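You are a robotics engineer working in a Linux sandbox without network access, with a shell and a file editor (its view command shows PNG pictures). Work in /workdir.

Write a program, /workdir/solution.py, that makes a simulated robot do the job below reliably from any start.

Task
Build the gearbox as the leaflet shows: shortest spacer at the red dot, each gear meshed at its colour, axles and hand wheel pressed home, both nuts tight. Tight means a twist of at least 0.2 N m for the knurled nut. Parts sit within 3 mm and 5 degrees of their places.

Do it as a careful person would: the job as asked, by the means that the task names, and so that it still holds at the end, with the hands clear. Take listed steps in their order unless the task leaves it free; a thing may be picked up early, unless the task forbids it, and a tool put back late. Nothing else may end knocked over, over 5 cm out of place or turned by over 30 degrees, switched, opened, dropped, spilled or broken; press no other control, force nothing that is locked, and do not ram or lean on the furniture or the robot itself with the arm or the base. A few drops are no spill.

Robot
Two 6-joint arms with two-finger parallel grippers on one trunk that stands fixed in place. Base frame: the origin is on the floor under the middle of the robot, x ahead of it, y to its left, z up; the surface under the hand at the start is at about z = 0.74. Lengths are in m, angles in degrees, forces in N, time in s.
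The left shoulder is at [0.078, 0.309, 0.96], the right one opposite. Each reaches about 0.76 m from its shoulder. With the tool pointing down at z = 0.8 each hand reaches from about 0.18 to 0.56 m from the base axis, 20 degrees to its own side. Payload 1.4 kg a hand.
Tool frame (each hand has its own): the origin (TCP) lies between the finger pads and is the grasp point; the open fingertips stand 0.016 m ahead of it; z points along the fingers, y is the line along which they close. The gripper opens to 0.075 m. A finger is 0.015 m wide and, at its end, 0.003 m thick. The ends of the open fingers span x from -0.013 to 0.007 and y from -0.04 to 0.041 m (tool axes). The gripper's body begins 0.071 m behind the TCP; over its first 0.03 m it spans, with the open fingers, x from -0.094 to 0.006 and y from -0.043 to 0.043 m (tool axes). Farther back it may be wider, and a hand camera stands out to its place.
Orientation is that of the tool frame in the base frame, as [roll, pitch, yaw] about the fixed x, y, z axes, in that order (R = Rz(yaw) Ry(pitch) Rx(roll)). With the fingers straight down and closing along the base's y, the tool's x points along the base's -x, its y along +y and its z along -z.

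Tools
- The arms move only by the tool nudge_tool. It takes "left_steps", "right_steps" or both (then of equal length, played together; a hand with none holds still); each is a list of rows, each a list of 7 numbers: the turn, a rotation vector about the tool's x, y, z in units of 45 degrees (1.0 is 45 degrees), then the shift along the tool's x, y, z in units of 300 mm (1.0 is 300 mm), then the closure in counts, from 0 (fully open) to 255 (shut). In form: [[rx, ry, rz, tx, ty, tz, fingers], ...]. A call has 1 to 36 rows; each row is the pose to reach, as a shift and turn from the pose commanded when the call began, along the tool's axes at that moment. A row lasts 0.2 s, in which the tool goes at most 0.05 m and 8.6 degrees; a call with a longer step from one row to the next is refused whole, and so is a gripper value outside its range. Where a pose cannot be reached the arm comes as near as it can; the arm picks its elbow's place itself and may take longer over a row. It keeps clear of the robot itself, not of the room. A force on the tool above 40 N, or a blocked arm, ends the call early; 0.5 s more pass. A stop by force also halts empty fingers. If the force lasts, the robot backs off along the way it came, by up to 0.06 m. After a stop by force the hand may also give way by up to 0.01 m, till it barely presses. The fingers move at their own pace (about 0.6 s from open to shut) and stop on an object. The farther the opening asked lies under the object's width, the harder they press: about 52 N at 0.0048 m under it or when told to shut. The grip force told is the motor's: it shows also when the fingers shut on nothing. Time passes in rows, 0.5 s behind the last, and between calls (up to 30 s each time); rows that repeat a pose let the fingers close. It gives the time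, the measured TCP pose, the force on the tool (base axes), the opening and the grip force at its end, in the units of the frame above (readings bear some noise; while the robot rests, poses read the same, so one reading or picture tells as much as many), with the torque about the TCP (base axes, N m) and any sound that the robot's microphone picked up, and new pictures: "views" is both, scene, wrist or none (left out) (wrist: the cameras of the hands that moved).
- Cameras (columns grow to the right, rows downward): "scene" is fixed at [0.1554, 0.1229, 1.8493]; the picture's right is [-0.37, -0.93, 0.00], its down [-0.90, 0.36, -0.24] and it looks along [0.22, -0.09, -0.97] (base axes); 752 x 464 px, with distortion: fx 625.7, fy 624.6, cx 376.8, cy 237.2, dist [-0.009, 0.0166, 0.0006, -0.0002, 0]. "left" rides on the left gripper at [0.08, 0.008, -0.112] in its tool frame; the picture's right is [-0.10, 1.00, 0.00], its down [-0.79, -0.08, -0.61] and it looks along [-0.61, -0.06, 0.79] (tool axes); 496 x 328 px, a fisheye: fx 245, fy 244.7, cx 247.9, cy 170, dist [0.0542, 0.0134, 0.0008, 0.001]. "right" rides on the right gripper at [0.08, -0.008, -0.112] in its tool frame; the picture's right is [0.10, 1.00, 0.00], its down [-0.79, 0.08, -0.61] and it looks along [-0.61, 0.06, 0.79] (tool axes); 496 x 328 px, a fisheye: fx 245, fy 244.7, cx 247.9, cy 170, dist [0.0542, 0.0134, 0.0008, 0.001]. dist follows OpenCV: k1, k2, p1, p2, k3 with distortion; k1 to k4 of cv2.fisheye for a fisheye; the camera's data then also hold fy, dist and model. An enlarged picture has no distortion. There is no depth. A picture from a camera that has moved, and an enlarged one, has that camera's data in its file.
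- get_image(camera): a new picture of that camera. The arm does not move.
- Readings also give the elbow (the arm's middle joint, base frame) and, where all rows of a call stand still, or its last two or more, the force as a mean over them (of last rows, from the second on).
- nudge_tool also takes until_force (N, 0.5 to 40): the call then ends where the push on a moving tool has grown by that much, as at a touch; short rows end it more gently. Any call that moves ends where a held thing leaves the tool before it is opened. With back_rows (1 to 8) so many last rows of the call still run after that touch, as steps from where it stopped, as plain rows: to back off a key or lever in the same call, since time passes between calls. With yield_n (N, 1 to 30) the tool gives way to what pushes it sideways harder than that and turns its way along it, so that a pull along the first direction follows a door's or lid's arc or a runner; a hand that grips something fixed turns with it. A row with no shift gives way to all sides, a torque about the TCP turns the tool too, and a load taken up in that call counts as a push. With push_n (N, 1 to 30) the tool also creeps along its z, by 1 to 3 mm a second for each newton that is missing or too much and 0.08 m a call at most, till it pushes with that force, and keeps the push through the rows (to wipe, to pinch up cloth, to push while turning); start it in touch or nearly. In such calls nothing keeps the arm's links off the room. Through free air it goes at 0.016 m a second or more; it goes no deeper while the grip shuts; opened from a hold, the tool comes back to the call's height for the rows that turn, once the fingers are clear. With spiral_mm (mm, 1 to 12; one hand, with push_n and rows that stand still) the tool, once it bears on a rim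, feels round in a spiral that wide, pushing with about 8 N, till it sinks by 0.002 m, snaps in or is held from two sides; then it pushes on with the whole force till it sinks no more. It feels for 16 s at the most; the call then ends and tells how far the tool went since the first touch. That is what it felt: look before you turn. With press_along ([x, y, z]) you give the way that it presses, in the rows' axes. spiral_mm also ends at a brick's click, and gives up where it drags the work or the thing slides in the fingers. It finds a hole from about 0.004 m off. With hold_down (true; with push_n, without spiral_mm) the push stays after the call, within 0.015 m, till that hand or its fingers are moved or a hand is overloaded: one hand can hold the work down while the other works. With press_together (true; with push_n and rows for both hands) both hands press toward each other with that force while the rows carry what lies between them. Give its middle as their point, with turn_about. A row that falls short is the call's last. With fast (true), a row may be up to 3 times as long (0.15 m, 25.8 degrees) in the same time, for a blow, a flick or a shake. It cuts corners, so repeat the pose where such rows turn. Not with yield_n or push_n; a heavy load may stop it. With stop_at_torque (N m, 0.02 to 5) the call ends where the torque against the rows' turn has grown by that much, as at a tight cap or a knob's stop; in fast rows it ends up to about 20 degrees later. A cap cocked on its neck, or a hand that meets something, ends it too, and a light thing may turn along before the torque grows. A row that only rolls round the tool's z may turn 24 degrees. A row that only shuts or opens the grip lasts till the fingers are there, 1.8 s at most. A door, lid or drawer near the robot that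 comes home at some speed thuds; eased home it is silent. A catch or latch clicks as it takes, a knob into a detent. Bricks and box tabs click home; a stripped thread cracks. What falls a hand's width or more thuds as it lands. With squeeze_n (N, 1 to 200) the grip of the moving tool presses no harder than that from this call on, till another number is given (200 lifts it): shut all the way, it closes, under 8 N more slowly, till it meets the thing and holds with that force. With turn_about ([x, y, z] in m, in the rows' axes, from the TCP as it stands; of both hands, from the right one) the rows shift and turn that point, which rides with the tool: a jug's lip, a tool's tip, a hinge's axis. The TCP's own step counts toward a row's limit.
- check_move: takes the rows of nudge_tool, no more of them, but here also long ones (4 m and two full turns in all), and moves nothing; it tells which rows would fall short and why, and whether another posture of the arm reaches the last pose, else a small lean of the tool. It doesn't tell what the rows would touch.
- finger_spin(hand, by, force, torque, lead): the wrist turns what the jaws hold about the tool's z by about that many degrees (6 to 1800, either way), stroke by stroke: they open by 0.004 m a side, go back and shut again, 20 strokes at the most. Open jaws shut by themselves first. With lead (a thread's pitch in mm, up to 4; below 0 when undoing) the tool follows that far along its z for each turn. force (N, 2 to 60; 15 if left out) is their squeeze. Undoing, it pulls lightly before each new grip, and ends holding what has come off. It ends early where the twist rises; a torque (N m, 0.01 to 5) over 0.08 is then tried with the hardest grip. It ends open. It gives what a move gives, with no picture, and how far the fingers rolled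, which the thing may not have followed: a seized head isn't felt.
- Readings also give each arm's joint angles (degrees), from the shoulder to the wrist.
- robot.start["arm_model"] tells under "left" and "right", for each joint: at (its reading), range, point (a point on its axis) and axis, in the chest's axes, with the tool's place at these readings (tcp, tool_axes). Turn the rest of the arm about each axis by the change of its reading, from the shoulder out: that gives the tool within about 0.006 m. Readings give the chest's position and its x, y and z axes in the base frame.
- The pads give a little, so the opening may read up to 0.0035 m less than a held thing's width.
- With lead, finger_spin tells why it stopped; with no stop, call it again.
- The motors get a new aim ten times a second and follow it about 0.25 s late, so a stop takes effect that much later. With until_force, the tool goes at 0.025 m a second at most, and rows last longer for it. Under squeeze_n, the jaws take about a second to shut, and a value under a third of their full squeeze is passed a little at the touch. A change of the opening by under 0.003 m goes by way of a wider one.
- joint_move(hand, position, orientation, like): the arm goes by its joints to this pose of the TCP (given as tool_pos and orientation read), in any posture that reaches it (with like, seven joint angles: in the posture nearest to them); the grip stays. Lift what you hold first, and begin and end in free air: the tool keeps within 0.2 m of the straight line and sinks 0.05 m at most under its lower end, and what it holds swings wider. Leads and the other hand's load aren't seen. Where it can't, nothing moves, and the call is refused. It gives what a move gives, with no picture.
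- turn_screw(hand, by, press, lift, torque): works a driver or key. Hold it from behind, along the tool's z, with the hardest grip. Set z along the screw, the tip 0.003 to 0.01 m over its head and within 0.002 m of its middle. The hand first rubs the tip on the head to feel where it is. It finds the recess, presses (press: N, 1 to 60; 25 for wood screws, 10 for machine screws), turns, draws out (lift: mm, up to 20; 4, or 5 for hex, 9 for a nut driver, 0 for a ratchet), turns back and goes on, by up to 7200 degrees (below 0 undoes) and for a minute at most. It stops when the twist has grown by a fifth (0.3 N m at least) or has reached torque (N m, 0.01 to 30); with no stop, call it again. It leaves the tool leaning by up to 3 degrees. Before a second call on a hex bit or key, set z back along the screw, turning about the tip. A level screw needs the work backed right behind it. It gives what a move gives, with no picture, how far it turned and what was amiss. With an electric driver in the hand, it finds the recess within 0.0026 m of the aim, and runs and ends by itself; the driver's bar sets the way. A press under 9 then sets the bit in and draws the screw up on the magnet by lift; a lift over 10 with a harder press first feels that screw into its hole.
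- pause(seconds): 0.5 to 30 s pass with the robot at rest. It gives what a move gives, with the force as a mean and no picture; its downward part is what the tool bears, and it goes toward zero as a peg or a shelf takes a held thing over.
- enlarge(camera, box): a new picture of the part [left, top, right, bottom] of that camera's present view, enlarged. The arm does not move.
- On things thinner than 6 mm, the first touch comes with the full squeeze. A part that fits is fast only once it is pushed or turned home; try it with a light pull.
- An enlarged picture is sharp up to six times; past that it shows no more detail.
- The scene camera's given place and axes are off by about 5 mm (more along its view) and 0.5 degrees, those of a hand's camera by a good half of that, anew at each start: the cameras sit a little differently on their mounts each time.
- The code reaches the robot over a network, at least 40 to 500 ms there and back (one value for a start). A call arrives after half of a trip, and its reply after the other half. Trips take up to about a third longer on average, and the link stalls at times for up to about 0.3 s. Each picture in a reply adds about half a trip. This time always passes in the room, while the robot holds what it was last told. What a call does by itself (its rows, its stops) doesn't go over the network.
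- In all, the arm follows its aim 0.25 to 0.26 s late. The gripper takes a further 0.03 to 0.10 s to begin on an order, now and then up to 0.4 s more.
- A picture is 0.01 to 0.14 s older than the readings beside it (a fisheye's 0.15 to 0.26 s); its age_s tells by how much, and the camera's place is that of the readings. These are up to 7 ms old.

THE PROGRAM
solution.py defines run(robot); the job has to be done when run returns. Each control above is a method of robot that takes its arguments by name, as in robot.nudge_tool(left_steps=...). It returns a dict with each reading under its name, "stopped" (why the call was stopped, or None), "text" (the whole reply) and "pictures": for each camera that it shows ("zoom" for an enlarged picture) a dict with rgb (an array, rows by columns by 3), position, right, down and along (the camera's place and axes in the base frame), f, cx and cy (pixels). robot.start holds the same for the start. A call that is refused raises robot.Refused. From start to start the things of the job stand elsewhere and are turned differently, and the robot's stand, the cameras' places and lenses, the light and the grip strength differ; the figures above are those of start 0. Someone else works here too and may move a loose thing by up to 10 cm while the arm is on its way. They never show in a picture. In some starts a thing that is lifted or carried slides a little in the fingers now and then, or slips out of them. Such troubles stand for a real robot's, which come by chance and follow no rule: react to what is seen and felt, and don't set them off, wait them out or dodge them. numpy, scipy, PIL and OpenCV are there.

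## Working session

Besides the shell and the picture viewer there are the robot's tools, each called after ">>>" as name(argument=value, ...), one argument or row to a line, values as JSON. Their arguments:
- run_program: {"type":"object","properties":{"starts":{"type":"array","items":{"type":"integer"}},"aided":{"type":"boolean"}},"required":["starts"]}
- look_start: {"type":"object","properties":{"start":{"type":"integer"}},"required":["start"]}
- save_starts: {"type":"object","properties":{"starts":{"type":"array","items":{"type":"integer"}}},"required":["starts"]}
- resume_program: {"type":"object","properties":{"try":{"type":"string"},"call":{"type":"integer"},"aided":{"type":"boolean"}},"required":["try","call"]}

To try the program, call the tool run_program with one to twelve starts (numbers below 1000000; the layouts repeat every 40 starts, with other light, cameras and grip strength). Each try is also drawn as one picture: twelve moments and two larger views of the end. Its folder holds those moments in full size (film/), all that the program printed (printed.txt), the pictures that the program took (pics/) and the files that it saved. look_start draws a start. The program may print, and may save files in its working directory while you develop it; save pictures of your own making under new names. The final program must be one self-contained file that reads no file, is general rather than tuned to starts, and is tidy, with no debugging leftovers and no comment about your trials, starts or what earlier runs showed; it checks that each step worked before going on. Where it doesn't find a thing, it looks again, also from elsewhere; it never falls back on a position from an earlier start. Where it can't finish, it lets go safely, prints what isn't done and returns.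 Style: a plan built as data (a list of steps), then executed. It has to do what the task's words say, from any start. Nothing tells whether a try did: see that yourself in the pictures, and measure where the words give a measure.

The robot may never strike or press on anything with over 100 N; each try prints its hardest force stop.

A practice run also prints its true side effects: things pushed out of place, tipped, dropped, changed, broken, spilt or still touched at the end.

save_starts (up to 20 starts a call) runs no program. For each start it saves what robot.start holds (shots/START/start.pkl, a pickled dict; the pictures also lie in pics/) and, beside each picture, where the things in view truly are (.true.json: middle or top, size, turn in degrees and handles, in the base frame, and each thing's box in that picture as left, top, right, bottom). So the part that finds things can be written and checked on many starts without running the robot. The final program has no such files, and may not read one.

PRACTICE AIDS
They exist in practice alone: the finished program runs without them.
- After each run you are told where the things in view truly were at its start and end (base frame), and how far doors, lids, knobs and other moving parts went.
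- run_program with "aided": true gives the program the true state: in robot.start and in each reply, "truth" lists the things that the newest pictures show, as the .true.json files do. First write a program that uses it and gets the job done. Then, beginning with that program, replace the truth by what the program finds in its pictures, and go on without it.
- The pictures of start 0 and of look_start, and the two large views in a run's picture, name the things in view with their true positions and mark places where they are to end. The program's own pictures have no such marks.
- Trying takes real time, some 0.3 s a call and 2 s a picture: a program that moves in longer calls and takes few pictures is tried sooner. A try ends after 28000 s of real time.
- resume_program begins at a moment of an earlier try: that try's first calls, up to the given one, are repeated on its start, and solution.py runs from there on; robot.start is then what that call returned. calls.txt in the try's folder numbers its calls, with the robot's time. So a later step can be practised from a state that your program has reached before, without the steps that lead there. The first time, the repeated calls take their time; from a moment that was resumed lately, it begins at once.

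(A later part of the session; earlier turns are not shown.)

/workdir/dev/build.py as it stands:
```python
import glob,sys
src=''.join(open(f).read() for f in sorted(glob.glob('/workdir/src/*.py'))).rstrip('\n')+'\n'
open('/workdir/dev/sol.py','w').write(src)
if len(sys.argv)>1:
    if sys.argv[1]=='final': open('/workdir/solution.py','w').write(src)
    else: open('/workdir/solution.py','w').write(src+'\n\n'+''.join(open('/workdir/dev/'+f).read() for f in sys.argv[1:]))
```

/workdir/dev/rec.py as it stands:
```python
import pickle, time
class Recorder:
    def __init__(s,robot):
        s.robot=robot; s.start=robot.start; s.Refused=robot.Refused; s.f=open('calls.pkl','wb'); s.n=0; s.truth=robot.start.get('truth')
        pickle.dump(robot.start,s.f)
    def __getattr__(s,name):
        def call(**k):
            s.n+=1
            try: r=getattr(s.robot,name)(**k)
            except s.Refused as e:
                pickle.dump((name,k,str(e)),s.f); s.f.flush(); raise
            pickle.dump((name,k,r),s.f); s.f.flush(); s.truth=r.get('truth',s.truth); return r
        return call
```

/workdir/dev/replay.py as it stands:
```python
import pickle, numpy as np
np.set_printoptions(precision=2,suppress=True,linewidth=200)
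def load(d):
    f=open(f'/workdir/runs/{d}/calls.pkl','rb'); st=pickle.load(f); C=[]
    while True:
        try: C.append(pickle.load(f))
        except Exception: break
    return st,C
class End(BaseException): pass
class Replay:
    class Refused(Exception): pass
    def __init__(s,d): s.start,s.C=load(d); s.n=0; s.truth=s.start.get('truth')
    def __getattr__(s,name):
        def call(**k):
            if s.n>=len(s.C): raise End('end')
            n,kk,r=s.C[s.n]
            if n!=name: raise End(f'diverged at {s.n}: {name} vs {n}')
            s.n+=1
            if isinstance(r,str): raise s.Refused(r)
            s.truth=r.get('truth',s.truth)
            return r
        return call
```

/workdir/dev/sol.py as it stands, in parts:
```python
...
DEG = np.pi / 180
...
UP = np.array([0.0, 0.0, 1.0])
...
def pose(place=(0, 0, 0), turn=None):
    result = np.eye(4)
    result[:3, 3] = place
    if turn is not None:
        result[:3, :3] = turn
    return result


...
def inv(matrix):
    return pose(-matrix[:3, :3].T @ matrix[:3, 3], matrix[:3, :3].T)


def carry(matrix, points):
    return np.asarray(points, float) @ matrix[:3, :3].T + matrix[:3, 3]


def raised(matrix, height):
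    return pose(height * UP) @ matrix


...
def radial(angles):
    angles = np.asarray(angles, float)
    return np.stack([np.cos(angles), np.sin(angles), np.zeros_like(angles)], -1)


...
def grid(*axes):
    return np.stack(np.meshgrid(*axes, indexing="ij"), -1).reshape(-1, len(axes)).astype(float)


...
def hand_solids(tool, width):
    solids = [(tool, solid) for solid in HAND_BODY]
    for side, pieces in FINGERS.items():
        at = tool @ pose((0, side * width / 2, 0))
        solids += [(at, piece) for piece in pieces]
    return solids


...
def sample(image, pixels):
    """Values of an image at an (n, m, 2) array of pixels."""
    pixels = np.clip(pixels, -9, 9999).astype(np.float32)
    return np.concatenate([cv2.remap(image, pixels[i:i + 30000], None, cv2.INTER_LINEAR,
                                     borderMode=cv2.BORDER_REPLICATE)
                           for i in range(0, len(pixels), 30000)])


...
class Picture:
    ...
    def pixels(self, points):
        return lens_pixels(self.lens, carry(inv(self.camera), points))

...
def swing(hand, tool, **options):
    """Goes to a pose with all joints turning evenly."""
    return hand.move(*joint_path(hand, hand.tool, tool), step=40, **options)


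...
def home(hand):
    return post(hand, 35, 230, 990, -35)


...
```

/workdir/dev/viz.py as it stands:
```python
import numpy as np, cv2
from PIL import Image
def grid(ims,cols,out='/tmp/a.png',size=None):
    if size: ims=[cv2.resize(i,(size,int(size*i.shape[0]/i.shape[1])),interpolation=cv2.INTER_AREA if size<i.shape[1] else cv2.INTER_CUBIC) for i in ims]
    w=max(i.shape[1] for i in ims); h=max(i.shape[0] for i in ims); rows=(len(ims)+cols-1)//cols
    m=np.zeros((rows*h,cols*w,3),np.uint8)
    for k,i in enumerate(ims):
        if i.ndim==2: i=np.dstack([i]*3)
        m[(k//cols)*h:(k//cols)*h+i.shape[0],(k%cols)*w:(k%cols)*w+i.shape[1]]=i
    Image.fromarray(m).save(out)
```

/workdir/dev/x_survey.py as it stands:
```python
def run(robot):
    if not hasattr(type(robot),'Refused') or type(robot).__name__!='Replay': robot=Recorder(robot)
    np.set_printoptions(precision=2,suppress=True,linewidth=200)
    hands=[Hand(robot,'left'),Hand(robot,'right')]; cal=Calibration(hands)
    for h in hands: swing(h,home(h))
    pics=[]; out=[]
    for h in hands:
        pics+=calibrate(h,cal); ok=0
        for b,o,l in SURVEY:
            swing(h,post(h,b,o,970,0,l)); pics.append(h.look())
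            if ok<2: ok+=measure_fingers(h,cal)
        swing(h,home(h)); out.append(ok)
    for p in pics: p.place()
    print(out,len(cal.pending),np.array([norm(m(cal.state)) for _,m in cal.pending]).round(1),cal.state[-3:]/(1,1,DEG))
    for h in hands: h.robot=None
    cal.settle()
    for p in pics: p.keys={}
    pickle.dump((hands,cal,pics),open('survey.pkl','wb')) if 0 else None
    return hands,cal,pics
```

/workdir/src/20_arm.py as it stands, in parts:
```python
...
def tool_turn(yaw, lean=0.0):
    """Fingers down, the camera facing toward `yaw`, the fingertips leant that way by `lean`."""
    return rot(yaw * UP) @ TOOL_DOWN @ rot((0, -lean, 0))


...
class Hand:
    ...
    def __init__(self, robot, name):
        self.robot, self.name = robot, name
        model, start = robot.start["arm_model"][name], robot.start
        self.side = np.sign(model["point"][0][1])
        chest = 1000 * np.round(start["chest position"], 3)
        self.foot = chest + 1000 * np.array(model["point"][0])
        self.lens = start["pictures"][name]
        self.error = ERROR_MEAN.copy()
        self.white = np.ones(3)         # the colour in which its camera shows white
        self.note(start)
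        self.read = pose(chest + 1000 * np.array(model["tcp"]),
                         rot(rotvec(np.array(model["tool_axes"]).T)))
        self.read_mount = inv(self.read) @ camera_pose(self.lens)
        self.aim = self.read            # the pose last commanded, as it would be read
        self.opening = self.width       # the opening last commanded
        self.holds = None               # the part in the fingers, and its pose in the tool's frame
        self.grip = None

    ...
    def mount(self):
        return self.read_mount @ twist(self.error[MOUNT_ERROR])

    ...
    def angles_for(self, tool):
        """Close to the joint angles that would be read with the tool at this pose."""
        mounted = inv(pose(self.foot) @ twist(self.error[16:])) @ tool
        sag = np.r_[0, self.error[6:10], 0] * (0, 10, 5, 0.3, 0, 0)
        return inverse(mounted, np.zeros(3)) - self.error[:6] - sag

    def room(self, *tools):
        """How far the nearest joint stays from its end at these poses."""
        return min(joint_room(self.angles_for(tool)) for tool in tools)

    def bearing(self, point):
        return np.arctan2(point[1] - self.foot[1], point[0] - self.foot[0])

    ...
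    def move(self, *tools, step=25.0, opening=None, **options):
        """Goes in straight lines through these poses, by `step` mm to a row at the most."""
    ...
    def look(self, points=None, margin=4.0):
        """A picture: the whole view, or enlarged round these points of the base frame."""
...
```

View /workdir/start0/pics/000_scene.png

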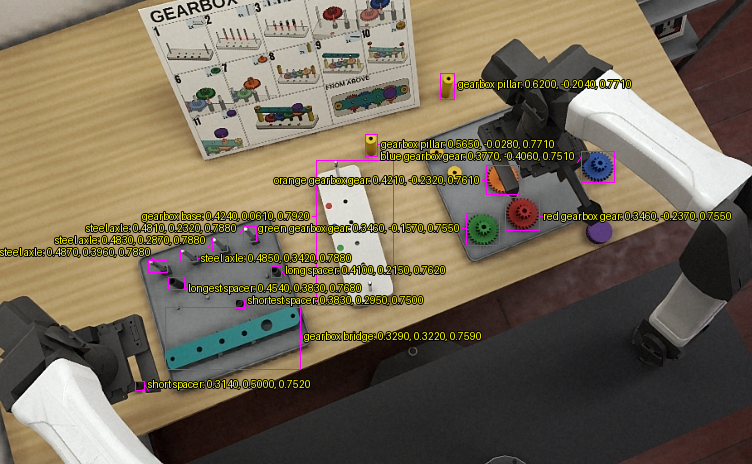

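>>> run_program(
  starts=[1,2,3,4,5,6,7,8,9,10],
  aided=true,
)

```text
start 1: the program ran to its end; ended at 205 s after 97 calls; force stops 0; side effects: none; picture: runs/009_start1/film.png
truly, at the start (base frame, m): gearbox base middle [0.428, 0.036, 0.792], turned 117.0 degrees; shortest spacer middle [0.394, 0.28, 0.75], turned 90.0 degrees; red gearbox gear middle [0.298, -0.289, 0.755], turned -87.0 degrees; short spacer middle [0.463, 0.49, 0.752], turned -158.0 degrees; blue gearbox gear middle [0.371, -0.317, 0.755], turned -90.0 degrees; long spacer middle [0.339, 0.238, 0.762], turned 135.0 degrees; green gearbox gear middle [0.296, -0.157, 0.755], turned -90.0 degrees; longest spacer middle [0.344, 0.357, 0.768], turned -10.0 degrees; orange gearbox gear middle [0.371, -0.232, 0.761], turned -90.0 degrees; gearbox pillar middle [0.457, -0.453, 0.771], turned 140.0 degrees; gearbox pillar middle [0.381, -0.413, 0.771], turned -153.0 degrees; gearbox bridge middle [0.294, 0.322, 0.759], turned -89.0 degrees; steel axle middle [0.448, 0.405, 0.788], turned -89.0 degrees; steel axle middle [0.449, 0.35, 0.788], turned -89.0 degrees; steel axle middle [0.45, 0.295, 0.788], turned -89.0 degrees; steel axle middle [0.451, 0.24, 0.788], turned -89.0 degrees
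truly, at the end (base frame, m): gearbox base middle [0.428, 0.036, 0.792], turned 117.0 degrees; shortest spacer middle [0.394, 0.28, 0.75], turned 90.0 degrees; red gearbox gear middle [0.298, -0.289, 0.755], turned -87.0 degrees; short spacer middle [0.463, 0.49, 0.752], turned -158.0 degrees; blue gearbox gear middle [0.371, -0.317, 0.755], turned -90.0 degrees; long spacer middle [0.339, 0.238, 0.762], turned 135.0 degrees; green gearbox gear middle [0.296, -0.157, 0.755], turned -90.0 degrees; longest spacer middle [0.344, 0.357, 0.768], turned -10.0 degrees; orange gearbox gear middle [0.371, -0.232, 0.761], turned -90.0 degrees; gearbox pillar middle [0.457, -0.453, 0.771], turned 140.0 degrees; gearbox pillar middle [0.381, -0.413, 0.771], turned -153.0 degrees; gearbox bridge middle [0.294, 0.322, 0.759], turned -89.0 degrees; steel axle middle [0.448, 0.405, 0.788], turned -89.0 degrees; steel axle middle [0.449, 0.35, 0.788], turned -89.0 degrees; steel axle middle [0.45, 0.295, 0.788], turned -89.0 degrees; steel axle middle [0.451, 0.24, 0.788], turned -89.0 degrees
[np.int64(2), np.int64(2)] 24 [1.3 2.7 1.2 2.9 3.2 1.9 1.4 1.8 3.4 3.8 1.9 1.7 1.  1.9 1.9 2.  3.  3.1 1.4 2.  4.  3.7 1.7 1.6] [414.13  43.23 117.72]

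start 2: the program ran to its end; ended at 168 s after 97 calls; force stops 0; side effects: none; picture: runs/009_start2/film.png
truly, at the start (base frame, m): gearbox base middle [0.4, 0.042, 0.792], turned 117.0 degrees; shortest spacer middle [0.429, 0.305, 0.75], turned -95.0 degrees; red gearbox gear middle [0.346, -0.237, 0.755], turned -90.0 degrees; short spacer middle [0.409, 0.452, 0.756], turned 141.0 degrees; blue gearbox gear middle [0.376, -0.403, 0.751], turned 171.0 degrees; long spacer middle [0.39, 0.277, 0.762], turned 30.0 degrees; green gearbox gear middle [0.346, -0.157, 0.755], turned -90.0 degrees; longest spacer middle [0.475, 0.356, 0.768], turned -10.0 degrees; orange gearbox gear middle [0.454, -0.298, 0.761], turned 51.0 degrees; gearbox pillar middle [0.293, -0.427, 0.771], turned 140.0 degrees; gearbox pillar middle [0.55, 0.024, 0.771], turned 122.0 degrees; gearbox bridge middle [0.347, 0.343, 0.759], turned -95.0 degrees; steel axle middle [0.508, 0.409, 0.788], turned -95.0 degrees; steel axle middle [0.503, 0.354, 0.788], turned -95.0 degrees; steel axle middle [0.498, 0.299, 0.788], turned -95.0 degrees; steel axle middle [0.493, 0.244, 0.788], turned -95.0 degrees
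truly, at the end (base frame, m): gearbox base middle [0.4, 0.042, 0.792], turned 117.0 degrees; shortest spacer middle [0.429, 0.305, 0.75], turned -95.0 degrees; red gearbox gear middle [0.346, -0.237, 0.755], turned -90.0 degrees; short spacer middle [0.409, 0.452, 0.756], turned 141.0 degrees; blue gearbox gear middle [0.376, -0.403, 0.751], turned 171.0 degrees; long spacer middle [0.39, 0.277, 0.762], turned 30.0 degrees; green gearbox gear middle [0.346, -0.157, 0.755], turned -90.0 degrees; longest spacer middle [0.475, 0.356, 0.768], turned -10.0 degrees; orange gearbox gear middle [0.454, -0.298, 0.761], turned 51.0 degrees; gearbox pillar middle [0.293, -0.427, 0.771], turned 140.0 degrees; gearbox pillar middle [0.55, 0.024, 0.771], turned 122.0 degrees; gearbox bridge middle [0.347, 0.343, 0.759], turned -95.0 degrees; steel axle middle [0.508, 0.409, 0.788], turned -95.0 degrees; steel axle middle [0.503, 0.354, 0.788], turned -95.0 degrees; steel axle middle [0.498, 0.299, 0.788], turned -95.0 degrees; steel axle middle [0.493, 0.244, 0.788], turned -95.0 degrees
[np.int64(2), np.int64(2)] 24 [1.6 3.1 2.5 3.4 2.5 2.5 2.5 4.3 2.9 5.6 1.9 1.9 1.3 1.8 2.1 2.2 2.1 3.  3.  4.1 3.2 1.8 1.  1. ] [407.58  47.07 117.52]

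start 3: the program ran to its end; ended at 180 s after 96 calls; force stops 0; side effects: none; picture: runs/009_start3/film.png
truly, at the start (base frame, m): gearbox base middle [0.543, 0.043, 0.792], turned -91.0 degrees; shortest spacer middle [0.487, 0.302, 0.75], turned -123.0 degrees; red gearbox gear middle [0.409, -0.256, 0.755], turned -87.0 degrees; short spacer middle [0.532, 0.405, 0.756], turned -158.0 degrees; blue gearbox gear middle [0.52, -0.342, 0.755], turned -174.0 degrees; long spacer middle [0.575, 0.195, 0.758], turned 94.0 degrees; green gearbox gear middle [0.429, -0.046, 0.751], turned 112.0 degrees; longest spacer middle [0.507, 0.373, 0.768], turned -160.0 degrees; orange gearbox gear middle [0.519, -0.262, 0.761], turned 18.0 degrees; gearbox pillar middle [0.37, 0.054, 0.771], turned 106.0 degrees; gearbox pillar middle [0.559, -0.194, 0.775], turned -157.0 degrees; gearbox bridge middle [0.435, 0.359, 0.759], turned -87.0 degrees; steel axle middle [0.585, 0.448, 0.788], turned -87.0 degrees; steel axle middle [0.588, 0.393, 0.788], turned -87.0 degrees; steel axle middle [0.592, 0.338, 0.788], turned -87.0 degrees; steel axle middle [0.595, 0.283, 0.788], turned -87.0 degrees
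truly, at the end (base frame, m): gearbox base middle [0.543, 0.043, 0.792], turned -91.0 degrees; shortest spacer middle [0.487, 0.302, 0.75], turned -123.0 degrees; red gearbox gear middle [0.409, -0.256, 0.755], turned -87.0 degrees; short spacer middle [0.532, 0.405, 0.756], turned -158.0 degrees; blue gearbox gear middle [0.52, -0.342, 0.755], turned -174.0 degrees; long spacer middle [0.575, 0.195, 0.758], turned 94.0 degrees; green gearbox gear middle [0.429, -0.046, 0.751], turned 112.0 degrees; longest spacer middle [0.507, 0.373, 0.768], turned -160.0 degrees; orange gearbox gear middle [0.519, -0.262, 0.761], turned 18.0 degrees; gearbox pillar middle [0.37, 0.054, 0.771], turned 106.0 degrees; gearbox pillar middle [0.559, -0.194, 0.775], turned -157.0 degrees; gearbox bridge middle [0.435, 0.359, 0.759], turned -87.0 degrees; steel axle middle [0.585, 0.448, 0.788], turned -87.0 degrees; steel axle middle [0.588, 0.393, 0.788], turned -87.0 degrees; steel axle middle [0.592, 0.338, 0.788], turned -87.0 degrees; steel axle middle [0.595, 0.283, 0.788], turned -87.0 degrees
[np.int64(2), np.int64(2)] 24 [2.8 5.2 4.6 2.6 2.2 1.3 2.6 3.4 2.5 5.3 1.4 1.3 3.6 1.7 1.1 3.4 3.3 6.1 3.3 4.5 4.  6.9 1.9 1.8] [538.34  47.92 -90.85]

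start 4: the program ran to its end; ended at 190 s after 98 calls; force stops 0; side effects: none; picture: runs/009_start4/film.png
truly, at the start (base frame, m): gearbox base middle [0.488, 0.106, 0.792], turned -87.0 degrees; shortest spacer middle [0.495, 0.373, 0.75], turned -35.0 degrees; red gearbox gear middle [0.401, -0.212, 0.755], turned 87.0 degrees; short spacer middle [0.493, 0.508, 0.756], turned -87.0 degrees; blue gearbox gear middle [0.487, -0.285, 0.755], turned -88.0 degrees; long spacer middle [0.432, 0.343, 0.762], turned -64.0 degrees; green gearbox gear middle [0.406, -0.128, 0.755], turned -88.0 degrees; longest spacer middle [0.426, 0.424, 0.768], turned -162.0 degrees; orange gearbox gear middle [0.514, -0.185, 0.761], turned 117.0 degrees; gearbox pillar middle [0.371, 0.014, 0.771], turned 114.0 degrees; gearbox pillar middle [0.403, -0.31, 0.775], turned 104.0 degrees; gearbox bridge middle [0.376, 0.404, 0.759], turned -87.0 degrees; steel axle middle [0.527, 0.492, 0.788], turned -87.0 degrees; steel axle middle [0.53, 0.438, 0.788], turned -87.0 degrees; steel axle middle [0.533, 0.383, 0.788], turned -87.0 degrees; steel axle middle [0.535, 0.328, 0.788], turned -87.0 degrees
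truly, at the end (base frame, m): gearbox base middle [0.488, 0.106, 0.792], turned -87.0 degrees; shortest spacer middle [0.495, 0.373, 0.75], turned -35.0 degrees; red gearbox gear middle [0.401, -0.212, 0.755], turned 87.0 degrees; short spacer middle [0.493, 0.508, 0.756], turned -87.0 degrees; blue gearbox gear middle [0.487, -0.285, 0.755], turned -88.0 degrees; long spacer middle [0.432, 0.343, 0.762], turned -64.0 degrees; green gearbox gear middle [0.406, -0.128, 0.755], turned -88.0 degrees; longest spacer middle [0.426, 0.424, 0.768], turned -162.0 degrees; orange gearbox gear middle [0.514, -0.185, 0.761], turned 117.0 degrees; gearbox pillar middle [0.371, 0.014, 0.771], turned 114.0 degrees; gearbox pillar middle [0.403, -0.31, 0.775], turned 104.0 degrees; gearbox bridge middle [0.376, 0.404, 0.759], turned -87.0 degrees; steel axle middle [0.527, 0.492, 0.788], turned -87.0 degrees; steel axle middle [0.53, 0.438, 0.788], turned -87.0 degrees; steel axle middle [0.533, 0.383, 0.788], turned -87.0 degrees; steel axle middle [0.535, 0.328, 0.788], turned -87.0 degrees
[np.int64(2), np.int64(2)] 24 [3.1 4.5 2.9 1.8 1.8 1.8 1.8 1.9 1.8 2.6 1.4 1.7 2.3 2.  1.8 2.6 1.9 1.4 0.7 2.2 0.9 1.7 2.3 2.5] [486.93 110.52 -86.7 ]

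start 5: the program ran to its end; ended at 145 s after 98 calls; force stops 0; side effects: none; picture: runs/009_start5/film.png
truly, at the start (base frame, m): gearbox base middle [0.522, 0.154, 0.792], turned -2.0 degrees; shortest spacer middle [0.52, 0.346, 0.75], turned -91.0 degrees; red gearbox gear middle [0.446, -0.187, 0.755], turned -90.0 degrees; short spacer middle [0.552, 0.431, 0.756], turned 24.0 degrees; blue gearbox gear middle [0.47, -0.278, 0.755], turned 121.0 degrees; long spacer middle [0.502, 0.293, 0.762], turned -169.0 degrees; green gearbox gear middle [0.446, -0.107, 0.755], turned -90.0 degrees; longest spacer middle [0.551, 0.365, 0.768], turned 164.0 degrees; orange gearbox gear middle [0.521, -0.182, 0.761], turned -90.0 degrees; gearbox pillar middle [0.594, -0.135, 0.775], turned -141.0 degrees; gearbox pillar middle [0.708, -0.274, 0.771], turned -142.0 degrees; gearbox bridge middle [0.435, 0.378, 0.759], turned -91.0 degrees; steel axle middle [0.592, 0.455, 0.788], turned -91.0 degrees; steel axle middle [0.591, 0.4, 0.788], turned -91.0 degrees; steel axle middle [0.59, 0.345, 0.788], turned -91.0 degrees; steel axle middle [0.589, 0.29, 0.788], turned -91.0 degrees
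truly, at the end (base frame, m): gearbox base middle [0.522, 0.154, 0.792], turned -2.0 degrees; shortest spacer middle [0.52, 0.346, 0.75], turned -91.0 degrees; red gearbox gear middle [0.446, -0.187, 0.755], turned -90.0 degrees; short spacer middle [0.552, 0.431, 0.756], turned 24.0 degrees; blue gearbox gear middle [0.47, -0.278, 0.755], turned 121.0 degrees; long spacer middle [0.502, 0.293, 0.762], turned -169.0 degrees; green gearbox gear middle [0.446, -0.107, 0.755], turned -90.0 degrees; longest spacer middle [0.551, 0.365, 0.768], turned 164.0 degrees; orange gearbox gear middle [0.521, -0.182, 0.761], turned -90.0 degrees; gearbox pillar middle [0.594, -0.135, 0.775], turned -141.0 degrees; gearbox pillar middle [0.708, -0.274, 0.771], turned -142.0 degrees; gearbox bridge middle [0.435, 0.378, 0.759], turned -91.0 degrees; steel axle middle [0.592, 0.455, 0.788], turned -91.0 degrees; steel axle middle [0.591, 0.4, 0.788], turned -91.0 degrees; steel axle middle [0.59, 0.345, 0.788], turned -91.0 degrees; steel axle middle [0.589, 0.29, 0.788], turned -91.0 degrees
[np.int64(2), np.int64(2)] 23 [3.2 2.8 1.7 2.2 2.  2.3 4.  1.8 2.5 1.5 1.4 1.4 1.8 2.  2.8 2.1 2.3 0.5 5.5 4.  1.5 1.2 1.3] [522.54 150.31  -1.91]

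start 6: the program ran to its end; ended at 157 s after 97 calls; force stops 0; side effects: none; picture: runs/009_start6/film.png
truly, at the start (base frame, m): gearbox base middle [0.467, 0.167, 0.792], turned 89.0 degrees; shortest spacer middle [0.479, 0.399, 0.75], turned -66.0 degrees; red gearbox gear middle [0.447, -0.149, 0.755], turned -87.0 degrees; short spacer middle [0.569, 0.552, 0.756], turned 146.0 degrees; blue gearbox gear middle [0.526, -0.226, 0.755], turned -87.0 degrees; long spacer middle [0.479, 0.354, 0.762], turned 116.0 degrees; green gearbox gear middle [0.443, -0.069, 0.755], turned -87.0 degrees; longest spacer middle [0.522, 0.466, 0.768], turned -93.0 degrees; orange gearbox gear middle [0.522, -0.141, 0.761], turned -87.0 degrees; gearbox pillar middle [0.601, -0.095, 0.775], turned 131.0 degrees; gearbox pillar middle [0.522, -0.349, 0.771], turned 62.0 degrees; gearbox bridge middle [0.436, 0.444, 0.759], turned -93.0 degrees; steel axle middle [0.595, 0.517, 0.788], turned -93.0 degrees; steel axle middle [0.592, 0.462, 0.788], turned -93.0 degrees; steel axle middle [0.59, 0.407, 0.788], turned -93.0 degrees; steel axle middle [0.587, 0.353, 0.788], turned -93.0 degrees
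truly, at the end (base frame, m): gearbox base middle [0.467, 0.167, 0.792], turned 89.0 degrees; shortest spacer middle [0.479, 0.399, 0.75], turned -66.0 degrees; red gearbox gear middle [0.447, -0.149, 0.755], turned -87.0 degrees; short spacer middle [0.569, 0.552, 0.756], turned 146.0 degrees; blue gearbox gear middle [0.526, -0.226, 0.755], turned -87.0 degrees; long spacer middle [0.479, 0.354, 0.762], turned 116.0 degrees; green gearbox gear middle [0.443, -0.069, 0.755], turned -87.0 degrees; longest spacer middle [0.522, 0.466, 0.768], turned -93.0 degrees; orange gearbox gear middle [0.522, -0.141, 0.761], turned -87.0 degrees; gearbox pillar middle [0.601, -0.095, 0.775], turned 131.0 degrees; gearbox pillar middle [0.522, -0.349, 0.771], turned 62.0 degrees; gearbox bridge middle [0.436, 0.444, 0.759], turned -93.0 degrees; steel axle middle [0.595, 0.517, 0.788], turned -93.0 degrees; steel axle middle [0.592, 0.462, 0.788], turned -93.0 degrees; steel axle middle [0.59, 0.407, 0.788], turned -93.0 degrees; steel axle middle [0.587, 0.353, 0.788], turned -93.0 degrees
[np.int64(2), np.int64(2)] 24 [1.5 3.7 2.3 2.6 3.8 2.1 2.5 2.6 2.3 2.1 1.4 1.6 3.2 3.7 2.3 3.3 2.4 4.8 3.1 4.3 2.5 3.1 1.6 1.9] [468.06 165.24  88.47]

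start 7: the program ran to its end; ended at 150 s after 97 calls; force stops 0; side effects: none; picture: runs/009_start7/film.png
truly, at the start (base frame, m): gearbox base middle [0.424, 0.113, 0.792], turned 21.0 degrees; shortest spacer middle [0.485, 0.364, 0.75], turned -88.0 degrees; red gearbox gear middle [0.396, -0.137, 0.755], turned -90.0 degrees; short spacer middle [0.441, 0.471, 0.756], turned 91.0 degrees; blue gearbox gear middle [0.449, -0.309, 0.751], turned 112.0 degrees; long spacer middle [0.525, 0.334, 0.762], turned -21.0 degrees; green gearbox gear middle [0.396, -0.057, 0.755], turned -90.0 degrees; longest spacer middle [0.453, 0.403, 0.768], turned -38.0 degrees; orange gearbox gear middle [0.471, -0.132, 0.761], turned -90.0 degrees; gearbox pillar middle [0.586, 0.04, 0.771], turned 36.0 degrees; gearbox pillar middle [0.311, -0.092, 0.771], turned -48.0 degrees; gearbox bridge middle [0.399, 0.391, 0.759], turned -88.0 degrees; steel axle middle [0.552, 0.475, 0.788], turned -88.0 degrees; steel axle middle [0.553, 0.42, 0.788], turned -88.0 degrees; steel axle middle [0.555, 0.365, 0.788], turned -88.0 degrees; steel axle middle [0.556, 0.31, 0.788], turned -88.0 degrees
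truly, at the end (base frame, m): gearbox base middle [0.424, 0.113, 0.792], turned 21.0 degrees; shortest spacer middle [0.485, 0.364, 0.75], turned -88.0 degrees; red gearbox gear middle [0.396, -0.137, 0.755], turned -90.0 degrees; short spacer middle [0.441, 0.471, 0.756], turned 91.0 degrees; blue gearbox gear middle [0.449, -0.309, 0.751], turned 112.0 degrees; long spacer middle [0.525, 0.334, 0.762], turned -21.0 degrees; green gearbox gear middle [0.396, -0.057, 0.755], turned -90.0 degrees; longest spacer middle [0.453, 0.403, 0.768], turned -38.0 degrees; orange gearbox gear middle [0.471, -0.132, 0.761], turned -90.0 degrees; gearbox pillar middle [0.586, 0.04, 0.771], turned 36.0 degrees; gearbox pillar middle [0.311, -0.092, 0.771], turned -48.0 degrees; gearbox bridge middle [0.399, 0.391, 0.759], turned -88.0 degrees; steel axle middle [0.552, 0.475, 0.788], turned -88.0 degrees; steel axle middle [0.553, 0.42, 0.788], turned -88.0 degrees; steel axle middle [0.555, 0.365, 0.788], turned -88.0 degrees; steel axle middle [0.556, 0.31, 0.788], turned -88.0 degrees
[np.int64(2), np.int64(2)] 24 [0.9 5.7 2.8 3.6 2.1 3.3 2.3 3.  3.4 1.9 1.3 1.4 1.7 1.6 1.2 3.3 3.5 3.7 2.8 4.2 4.  3.8 2.4 2.3] [420.74 107.46  20.37]

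start 8: the program crashed; ended at 0 s after 1 calls; force stops 0; side effects: none; picture: runs/009_start8/film.png
truly, at the start (base frame, m): gearbox base middle [0.394, 0.088, 0.792], turned 157.0 degrees; shortest spacer middle [0.409, 0.286, 0.75], turned -103.0 degrees; red gearbox gear middle [0.346, -0.237, 0.755], turned -90.0 degrees; short spacer middle [0.344, 0.519, 0.752], turned 98.0 degrees; blue gearbox gear middle [0.421, -0.317, 0.755], turned -90.0 degrees; long spacer middle [0.375, 0.235, 0.762], turned 37.0 degrees; green gearbox gear middle [0.328, -0.053, 0.751], turned -154.0 degrees; longest spacer middle [0.368, 0.378, 0.768], turned -29.0 degrees; orange gearbox gear middle [0.421, -0.232, 0.761], turned -90.0 degrees; gearbox pillar middle [0.396, -0.421, 0.771], turned -133.0 degrees; gearbox pillar middle [0.599, -0.335, 0.771], turned -136.0 degrees; gearbox bridge middle [0.319, 0.328, 0.759], turned -89.0 degrees; steel axle middle [0.473, 0.411, 0.788], turned -89.0 degrees; steel axle middle [0.474, 0.356, 0.788], turned -89.0 degrees; steel axle middle [0.475, 0.301, 0.788], turned -89.0 degrees; steel axle middle [0.476, 0.246, 0.788], turned -89.0 degrees
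truly, at the end (base frame, m): gearbox base middle [0.394, 0.088, 0.792], turned 157.0 degrees; shortest spacer middle [0.409, 0.286, 0.75], turned -103.0 degrees; red gearbox gear middle [0.346, -0.237, 0.755], turned -90.0 degrees; short spacer middle [0.344, 0.519, 0.752], turned 98.0 degrees; blue gearbox gear middle [0.421, -0.317, 0.755], turned -90.0 degrees; long spacer middle [0.375, 0.235, 0.762], turned 37.0 degrees; green gearbox gear middle [0.328, -0.053, 0.751], turned -154.0 degrees; longest spacer middle [0.368, 0.378, 0.768], turned -29.0 degrees; orange gearbox gear middle [0.421, -0.232, 0.761], turned -90.0 degrees; gearbox pillar middle [0.396, -0.421, 0.771], turned -133.0 degrees; gearbox pillar middle [0.599, -0.335, 0.771], turned -136.0 degrees; gearbox bridge middle [0.319, 0.328, 0.759], turned -89.0 degrees; steel axle middle [0.473, 0.411, 0.788], turned -89.0 degrees; steel axle middle [0.474, 0.356, 0.788], turned -89.0 degrees; steel axle middle [0.475, 0.301, 0.788], turned -89.0 degrees; steel axle middle [0.476, 0.246, 0.788], turned -89.0 degrees
Traceback (most recent call last):
  File "solution.py", line 871, in run
    for h in hands: swing(h,home(h))
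                    ~~~~~^^^^^^^^^^^
  File "solution.py", line 726, in swing
    return hand.move(*joint_path(hand, hand.tool, tool), step=40, **options)
           ~~~~~~~~~^^^^^^^^^^^^^^^^^^^^^^^^^^^^^^^^^^^^^^^^^^^^^^^^^^^^^^^^
  File "solution.py", line 327, in move
    return self.send(aims, opening, **options)
           ~~~~~~~~~^^^^^^^^^^^^^^^^^^^^^^^^^^
  File "solution.py", line 312, in send
    reply = self.note(self.robot.nudge_tool(**{self.name + "_steps": rows}, **options))
                      ~~~~~~~~~~~~~~~~~~~~~^^^^^^^^^^^^^^^^^^^^^^^^^^^^^^^^^^^^^^^^^^^
  File "solution.py", line 862, in call
    try: r=getattr(s.robot,name)(**k)
           ~~~~~~~~~~~~~~~~~~~~~^^^^^
Refused: -0.33999999999996255 is not a number from 0 to 255

start 9: the program ran to its end; ended at 159 s after 98 calls; force stops 0; side effects: none; picture: runs/009_start9/film.png
truly, at the start (base frame, m): gearbox base middle [0.504, 0.106, 0.792], turned -87.0 degrees; shortest spacer middle [0.5, 0.356, 0.75], turned -116.0 degrees; red gearbox gear middle [0.405, -0.19, 0.755], turned -94.0 degrees; short spacer middle [0.541, 0.547, 0.752], turned -67.0 degrees; blue gearbox gear middle [0.475, -0.275, 0.755], turned -94.0 degrees; long spacer middle [0.437, 0.308, 0.762], turned 180.0 degrees; green gearbox gear middle [0.374, 0.042, 0.751], turned 24.0 degrees; longest spacer middle [0.486, 0.408, 0.768], turned -90.0 degrees; orange gearbox gear middle [0.508, -0.191, 0.761], turned -146.0 degrees; gearbox pillar middle [0.582, 0.15, 0.771], turned 11.0 degrees; gearbox pillar middle [0.584, -0.169, 0.775], turned -78.0 degrees; gearbox bridge middle [0.401, 0.383, 0.759], turned -90.0 degrees; steel axle middle [0.556, 0.463, 0.788], turned -90.0 degrees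; steel axle middle [0.556, 0.408, 0.788], turned -90.0 degrees; steel axle middle [0.556, 0.353, 0.788], turned -90.0 degrees; steel axle middle [0.556, 0.298, 0.788], turned -90.0 degrees
truly, at the end (base frame, m): gearbox base middle [0.504, 0.106, 0.792], turned -87.0 degrees; shortest spacer middle [0.5, 0.356, 0.75], turned -116.0 degrees; red gearbox gear middle [0.405, -0.19, 0.755], turned -94.0 degrees; short spacer middle [0.541, 0.547, 0.752], turned -67.0 degrees; blue gearbox gear middle [0.475, -0.275, 0.755], turned -94.0 degrees; long spacer middle [0.437, 0.308, 0.762], turned 180.0 degrees; green gearbox gear middle [0.374, 0.042, 0.751], turned 24.0 degrees; longest spacer middle [0.486, 0.408, 0.768], turned -90.0 degrees; orange gearbox gear middle [0.508, -0.191, 0.761], turned -146.0 degrees; gearbox pillar middle [0.582, 0.15, 0.771], turned 11.0 degrees; gearbox pillar middle [0.584, -0.169, 0.775], turned -78.0 degrees; gearbox bridge middle [0.401, 0.383, 0.759], turned -90.0 degrees; steel axle middle [0.556, 0.463, 0.788], turned -90.0 degrees; steel axle middle [0.556, 0.408, 0.788], turned -90.0 degrees; steel axle middle [0.556, 0.353, 0.788], turned -90.0 degrees; steel axle middle [0.556, 0.298, 0.788], turned -90.0 degrees
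[np.int64(2), np.int64(2)] 24 [3.1 4.9 1.5 2.5 2.3 4.3 2.6 2.5 2.2 3.4 1.7 1.3 2.9 2.3 2.  2.6 2.4 1.3 2.4 2.6 1.1 3.2 1.4 1.4] [503.05 103.15 -86.75]

start 10: the program ran to its end; ended at 189 s after 98 calls; force stops 0; side effects: none; picture: runs/009_start10/film.png
truly, at the start (base frame, m): gearbox base middle [0.372, 0.056, 0.792], turned -55.0 degrees; shortest spacer middle [0.366, 0.293, 0.75], turned -66.0 degrees; red gearbox gear middle [0.324, -0.286, 0.755], turned -154.0 degrees; short spacer middle [0.367, 0.526, 0.752], turned -79.0 degrees; blue gearbox gear middle [0.447, -0.427, 0.751], turned 53.0 degrees; long spacer middle [0.407, 0.256, 0.762], turned -90.0 degrees; green gearbox gear middle [0.341, -0.14, 0.755], turned -92.0 degrees; longest spacer middle [0.417, 0.356, 0.768], turned 4.0 degrees; orange gearbox gear middle [0.413, -0.218, 0.761], turned -92.0 degrees; gearbox pillar middle [0.401, -0.277, 0.775], turned 94.0 degrees; gearbox pillar middle [0.664, -0.255, 0.771], turned 68.0 degrees; gearbox bridge middle [0.322, 0.341, 0.759], turned -90.0 degrees; steel axle middle [0.477, 0.421, 0.788], turned -90.0 degrees; steel axle middle [0.477, 0.366, 0.788], turned -90.0 degrees; steel axle middle [0.477, 0.311, 0.788], turned -90.0 degrees; steel axle middle [0.477, 0.256, 0.788], turned -90.0 degrees
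truly, at the end (base frame, m): gearbox base middle [0.372, 0.056, 0.792], turned -55.0 degrees; shortest spacer middle [0.366, 0.293, 0.75], turned -66.0 degrees; red gearbox gear middle [0.324, -0.286, 0.755], turned -154.0 degrees; short spacer middle [0.367, 0.526, 0.752], turned -79.0 degrees; blue gearbox gear middle [0.447, -0.427, 0.751], turned 53.0 degrees; long spacer middle [0.407, 0.256, 0.762], turned -90.0 degrees; green gearbox gear middle [0.341, -0.14, 0.755], turned -92.0 degrees; longest spacer middle [0.417, 0.356, 0.768], turned 4.0 degrees; orange gearbox gear middle [0.413, -0.218, 0.761], turned -92.0 degrees; gearbox pillar middle [0.401, -0.277, 0.775], turned 94.0 degrees; gearbox pillar middle [0.664, -0.255, 0.771], turned 68.0 degrees; gearbox bridge middle [0.322, 0.341, 0.759], turned -90.0 degrees; steel axle middle [0.477, 0.421, 0.788], turned -90.0 degrees; steel axle middle [0.477, 0.366, 0.788], turned -90.0 degrees; steel axle middle [0.477, 0.311, 0.788], turned -90.0 degrees; steel axle middle [0.477, 0.256, 0.788], turned -90.0 degrees
[np.int64(2), np.int64(2)] 24 [2.4 3.  2.6 2.1 3.8 2.8 4.5 3.8 2.3 3.3 1.3 1.5 1.5 3.1 2.5 1.7 2.9 6.8 4.5 3.1 4.  4.2 2.  2.1] [368.99  55.58 -55.1 ]
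```

```bash
cd /workdir; sed -i 's/        self.opening = self.width       # the opening last commanded/        self.opening = FULL_OPEN        # the opening last commanded/' src/20_arm.py; python3 dev/build.py
cat > dev/mkstate.py <<'E'
import sys,pickle,time; sys.path.insert(0,'/workdir/dev')
from sol import *
import sol
from replay import *
exec(open('/workdir/dev/x_survey.py').read())
import os; os.makedirs('/workdir/state',exist_ok=True)
for d in sys.argv[1:]:
    t=time.time(); r=Replay(d); hands,cal,pics=run(r)
    st=dict(start=r.start,errors=[h.error for h in hands],white=[h.white for h in hands],state=cal.state,cov=cal.covariance,
            pics=[(p.hand.name,p.lens,p.read,p.width) for p in pics],aims=[h.aim for h in hands],reads=[h.read for h in hands])
    pickle.dump(st,open(f'/workdir/state/{d.split("start")[1]}.pkl','wb')); print(d,time.time()-t)
E
cat > dev/st.py <<'E'
import pickle,numpy as np
np.set_printoptions(precision=2,suppress=True,linewidth=200)
def load_state(n,G,robot=None):
    st=pickle.load(open(f'/workdir/state/{n}.pkl','rb'))
    class R: start=st['start']
    hands=[G['Hand'](R,'left'),G['Hand'](R,'right')]; cal=G['Calibration'](hands)
    cal.state=st['state'].copy(); cal.mean=st['state'].copy(); cal.covariance=st['cov']
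    pics=[]
    for h,e,w in zip(hands,st['errors'],st['white']): h.error=e; h.white=w; h.robot=robot
    for name,lens,read,width in st['pics']:
        h=hands[name=='right']; h.read=read; h.width=width; pics.append(G['Picture'](lens,h))
    for h,a,r in zip(hands,st['aims'],st['reads']): h.aim=a; h.read=r
    return hands,cal,pics,st['start'].get('truth')
E
(python3 dev/mkstate.py 008_start0 009_start1 009_start2 009_start3 009_start4 & python3 dev/mkstate.py 009_start5 009_start6 009_start7 009_start9 009_start10; wait) | grep start
```

```text
009_start5 18.0262451171875
009_start6 19.149452447891235
009_start7 19.43644952774048
009_start9 18.820159912109375
009_start10 18.284545183181763
008_start0 19.398407697677612
009_start1 18.466280460357666
009_start2 19.042345762252808
009_start3 19.03321146965027
009_start4 18.22135877609253
```

```bash
cd /workdir; cat > /tmp/v.py <<'E'
import sys; sys.path.insert(0,'/workdir/dev')
from sol import *
import viz
from st import load_state
ims=[]
for n in (0,1,2,3,4,5,6,7,9,10):
    hands,cal,pics,truth=load_state(n,globals())
    xs=np.arange(900,180,-1.5); ys=np.arange(680,-560,-1.5)
    P=grid(xs,ys,(744,))
    stack=[]
    for p in pics:
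        px=p.pixels(P); ok=((px>2)&(px<p.size-3)).all(-1)
        # coarse mask
        gm=np.zeros(p.rgb.shape[:2],np.uint8)
        for at,s in hand_solids(p.tool,p.width):
            c=carry(at,s.corners); 
            if (carry(inv(p.camera),c)[:,2]<5).any(): continue
            c=np.vstack([(a*t+b*(1-t)) for a in c for b in c for t in (0,.25,.5)]) 
            cv2.fillConvexPoly(gm,cv2.convexHull(p.pixels(c).astype(np.int32)),1)
        ok&=sample(cv2.dilate(gm,np.ones((7,7))),px.reshape(len(xs),len(ys),2)).ravel()==0
        v=sample((p.rgb/p.hand.white).astype(np.float32),px.reshape(len(xs),len(ys),2)).astype(np.float16); v[~ok.reshape(len(xs),len(ys))]=np.nan
        stack.append(v)
    s=np.sort(np.array(stack),0); cnt=(~np.isnan(s)).sum(0)
    m=np.take_along_axis(s,(np.maximum(cnt-1,0)//2)[None],0)[0]
    ims.append(np.nan_to_num(m).clip(0,255).astype(np.uint8))
    if n==3: break
viz.grid(ims,2,'/tmp/a.png')
E
time python3 /tmp/v.py
```

```text
real	0m11.480s
user	0m17.922s
sys	0m0.621s
```

View /tmp/a.png

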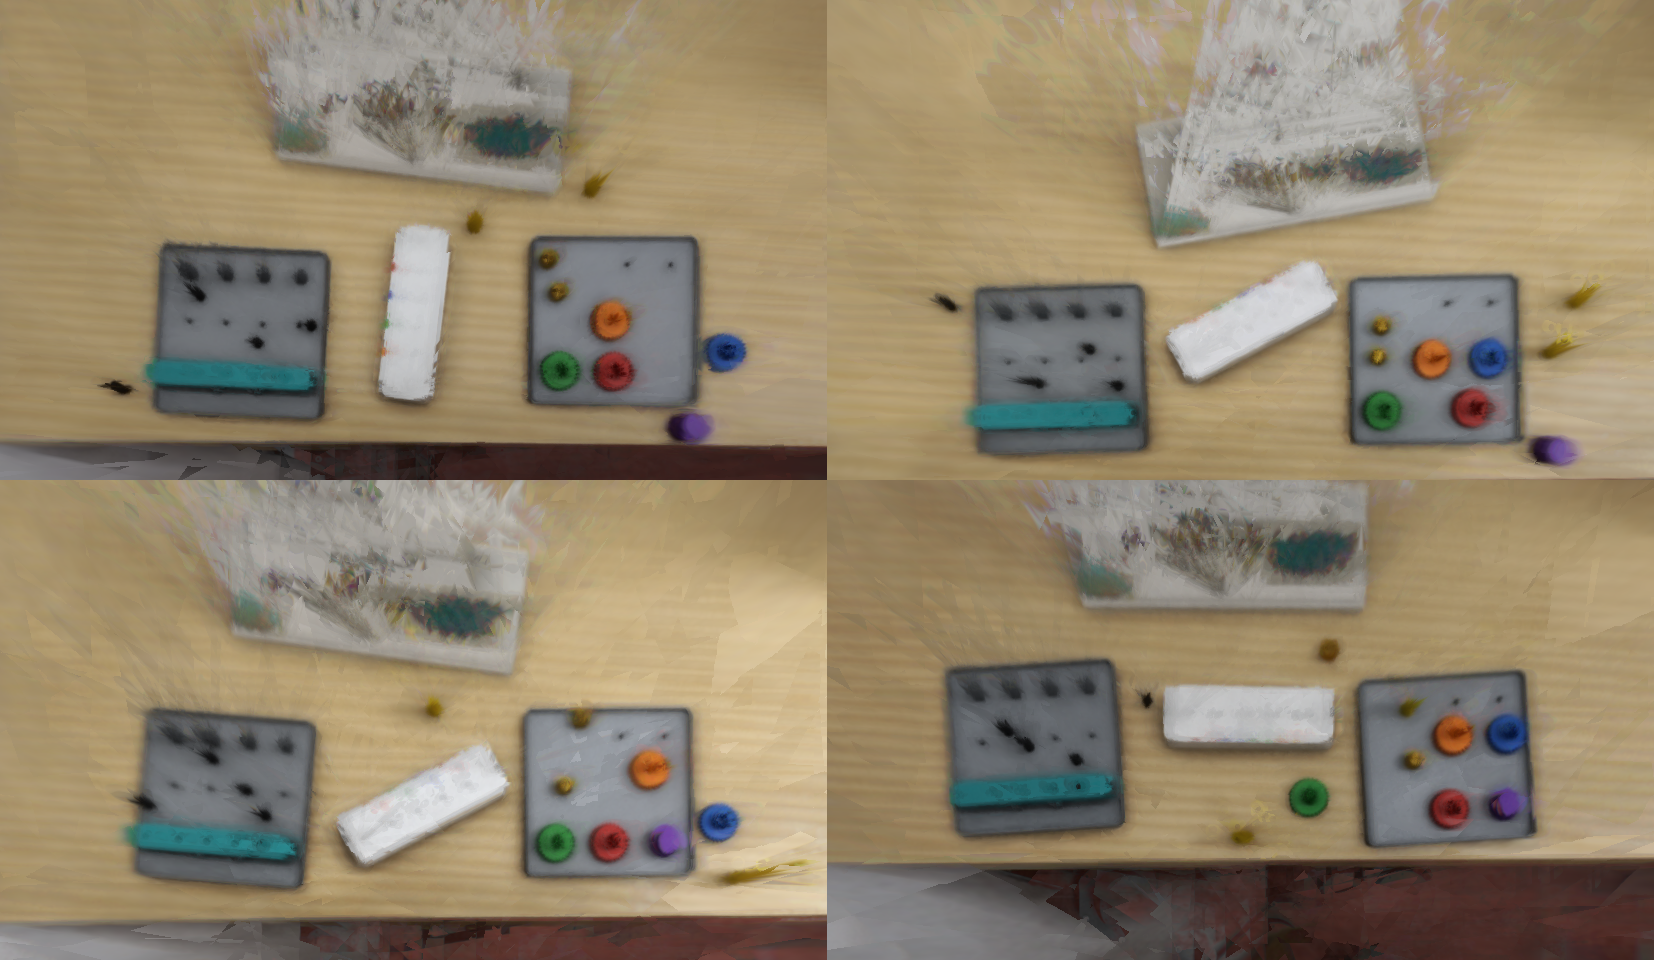

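```bash
cd /workdir; cat > dev/x_close.py <<'E'
def view_tool(hand,point,az,tilt,dist,off=20*DEG):
    R=tool_turn(az,tilt-off); d=np.sin(tilt)*radial(az)-np.cos(tilt)*UP
    eye=np.asarray(point)-dist*d
    return pose(eye-R@hand.mount[:3,3],R)
def run(robot):
    robot=Recorder(robot)
    hands,cal,pics,truth=load_state(0,globals(),robot); L,R=hands
    out=[]
    for h,name,pt,views in ((R,'nut',(462,-155,750),((0,25),(-10,65),(50,60))),(R,'wheel',(258,-352,750),((0,20),(-30,55))),(R,'blue',(372,-407,751),((0,20),(-20,65))),
        (R,'orange',(418,-236,761),((0,20),(20,65))),(R,'pillar',(568,-32,771),((0,35),(0,65))),
        (L,'axle',(485,342,788),((0,30),(0,65),(50,60))),(L,'spacer',(383,295,750),((0,20),(0,60))),(L,'bridge',(329,322,759),((0,20),(30,60))),(L,'stud',(317,72,820),((0,30),(0,70)))):
        for az,tilt in views:
            for dist in range(150,400,10):
                t=view_tool(h,pt,h.bearing(pt)+az*DEG,tilt*DEG,dist)
                if t[2,3]>870 and (t@h.mount)[2,3]>870: break
            if h.room(t)<0: print('no',name,az,tilt,h.angles_for(t)/DEG); continue
            swing(h,raised(t,40)); h.move(t)
            r=dict(axle=50,bridge=60,pillar=40).get(name,30)
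            p=h.look(np.array(pt)+r*np.r_[np.eye(3),-np.eye(3)]); out.append((name,h.name,p.lens,p.read,p.width))
        if name=='pillar': swing(R,home(R))
    pickle.dump(out,open('close.pkl','wb'))
E
python3 dev/build.py rec.py st.py x_close.py; tail -3 runs/008_start0/calls.txt | cut -c1-200
```

```text
95 150.8 s nudge_tool
96 151.1 s get_image
97 153.3 s nudge_tool
```

>>> resume_program(
  try="008_start0",
  call=97,
  aided=true,
)

```text
start 0: the program ran to its end; ended at 238 s after 58 calls; force stops 0; side effects: none; picture: runs/010_start0/film.png
truly, at the start (base frame, m): gearbox base middle [0.424, 0.061, 0.792], turned 174.0 degrees; shortest spacer middle [0.383, 0.295, 0.75], turned 178.0 degrees; red gearbox gear middle [0.346, -0.237, 0.755], turned -90.0 degrees; short spacer middle [0.314, 0.5, 0.752], turned 44.0 degrees; blue gearbox gear middle [0.377, -0.406, 0.751], turned 102.0 degrees; long spacer middle [0.41, 0.215, 0.762], turned -141.0 degrees; green gearbox gear middle [0.346, -0.157, 0.755], turned -90.0 degrees; longest spacer middle [0.454, 0.383, 0.768], turned 7.0 degrees; orange gearbox gear middle [0.421, -0.232, 0.761], turned -90.0 degrees; gearbox pillar middle [0.62, -0.204, 0.771], turned 31.0 degrees; gearbox pillar middle [0.565, -0.028, 0.771], turned -160.0 degrees; gearbox bridge middle [0.329, 0.322, 0.759], turned -92.0 degrees; steel axle middle [0.487, 0.396, 0.788], turned -92.0 degrees; steel axle middle [0.485, 0.342, 0.788], turned -92.0 degrees; steel axle middle [0.483, 0.287, 0.788], turned -92.0 degrees; steel axle middle [0.481, 0.232, 0.788], turned -92.0 degrees
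truly, at the end (base frame, m): gearbox base middle [0.424, 0.061, 0.792], turned 174.0 degrees; shortest spacer middle [0.383, 0.295, 0.75], turned 178.0 degrees; red gearbox gear middle [0.346, -0.237, 0.755], turned -90.0 degrees; short spacer middle [0.314, 0.5, 0.752], turned 44.0 degrees; blue gearbox gear middle [0.377, -0.406, 0.751], turned 102.0 degrees; long spacer middle [0.41, 0.215, 0.762], turned -141.0 degrees; green gearbox gear middle [0.346, -0.157, 0.755], turned -90.0 degrees; longest spacer middle [0.454, 0.383, 0.768], turned 7.0 degrees; orange gearbox gear middle [0.421, -0.232, 0.761], turned -90.0 degrees; gearbox pillar middle [0.62, -0.204, 0.771], turned 31.0 degrees; gearbox pillar middle [0.565, -0.028, 0.771], turned -160.0 degrees; gearbox bridge middle [0.329, 0.322, 0.759], turned -92.0 degrees; steel axle middle [0.487, 0.396, 0.788], turned -92.0 degrees; steel axle middle [0.485, 0.342, 0.788], turned -92.0 degrees; steel axle middle [0.483, 0.287, 0.788], turned -92.0 degrees; steel axle middle [0.481, 0.232, 0.788], turned -92.0 degrees
no pillar 0 35 [ 28.71  72.4  -76.44 -13.25   3.04   0.06]
```

```bash
cd /workdir; cat > /tmp/v.py <<'E'
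import sys,pickle; sys.path.insert(0,'/workdir/dev')
from sol import *
import viz
from replay import load
out=pickle.load(open('runs/010_start0/close.pkl','rb'))
viz.grid([o[2]['rgb'] for o in out],5,'/tmp/a.png',size=380)
st,C=load('010_start0')
seen={}
for n,k,r in C:
    for t in r.get('truth',[]) if isinstance(r,dict) else []:
        seen[t.get('name',str(t)[:30])]=t
for k,t in seen.items():
    if 'nut' in k or 'wheel' in k or 'gear' not in k and 'spacer' not in k: print(t)
E
python3 /tmp/v.py
```

```text
{'name': 'steel axle', 'centre': [0.481, 0.232, 0.788], 'size': [0.008, 0.008, 0.088], 'yaw': -92.0, 'tilt': 0, 'foot_top_z': [0.744, 0.832]}
```

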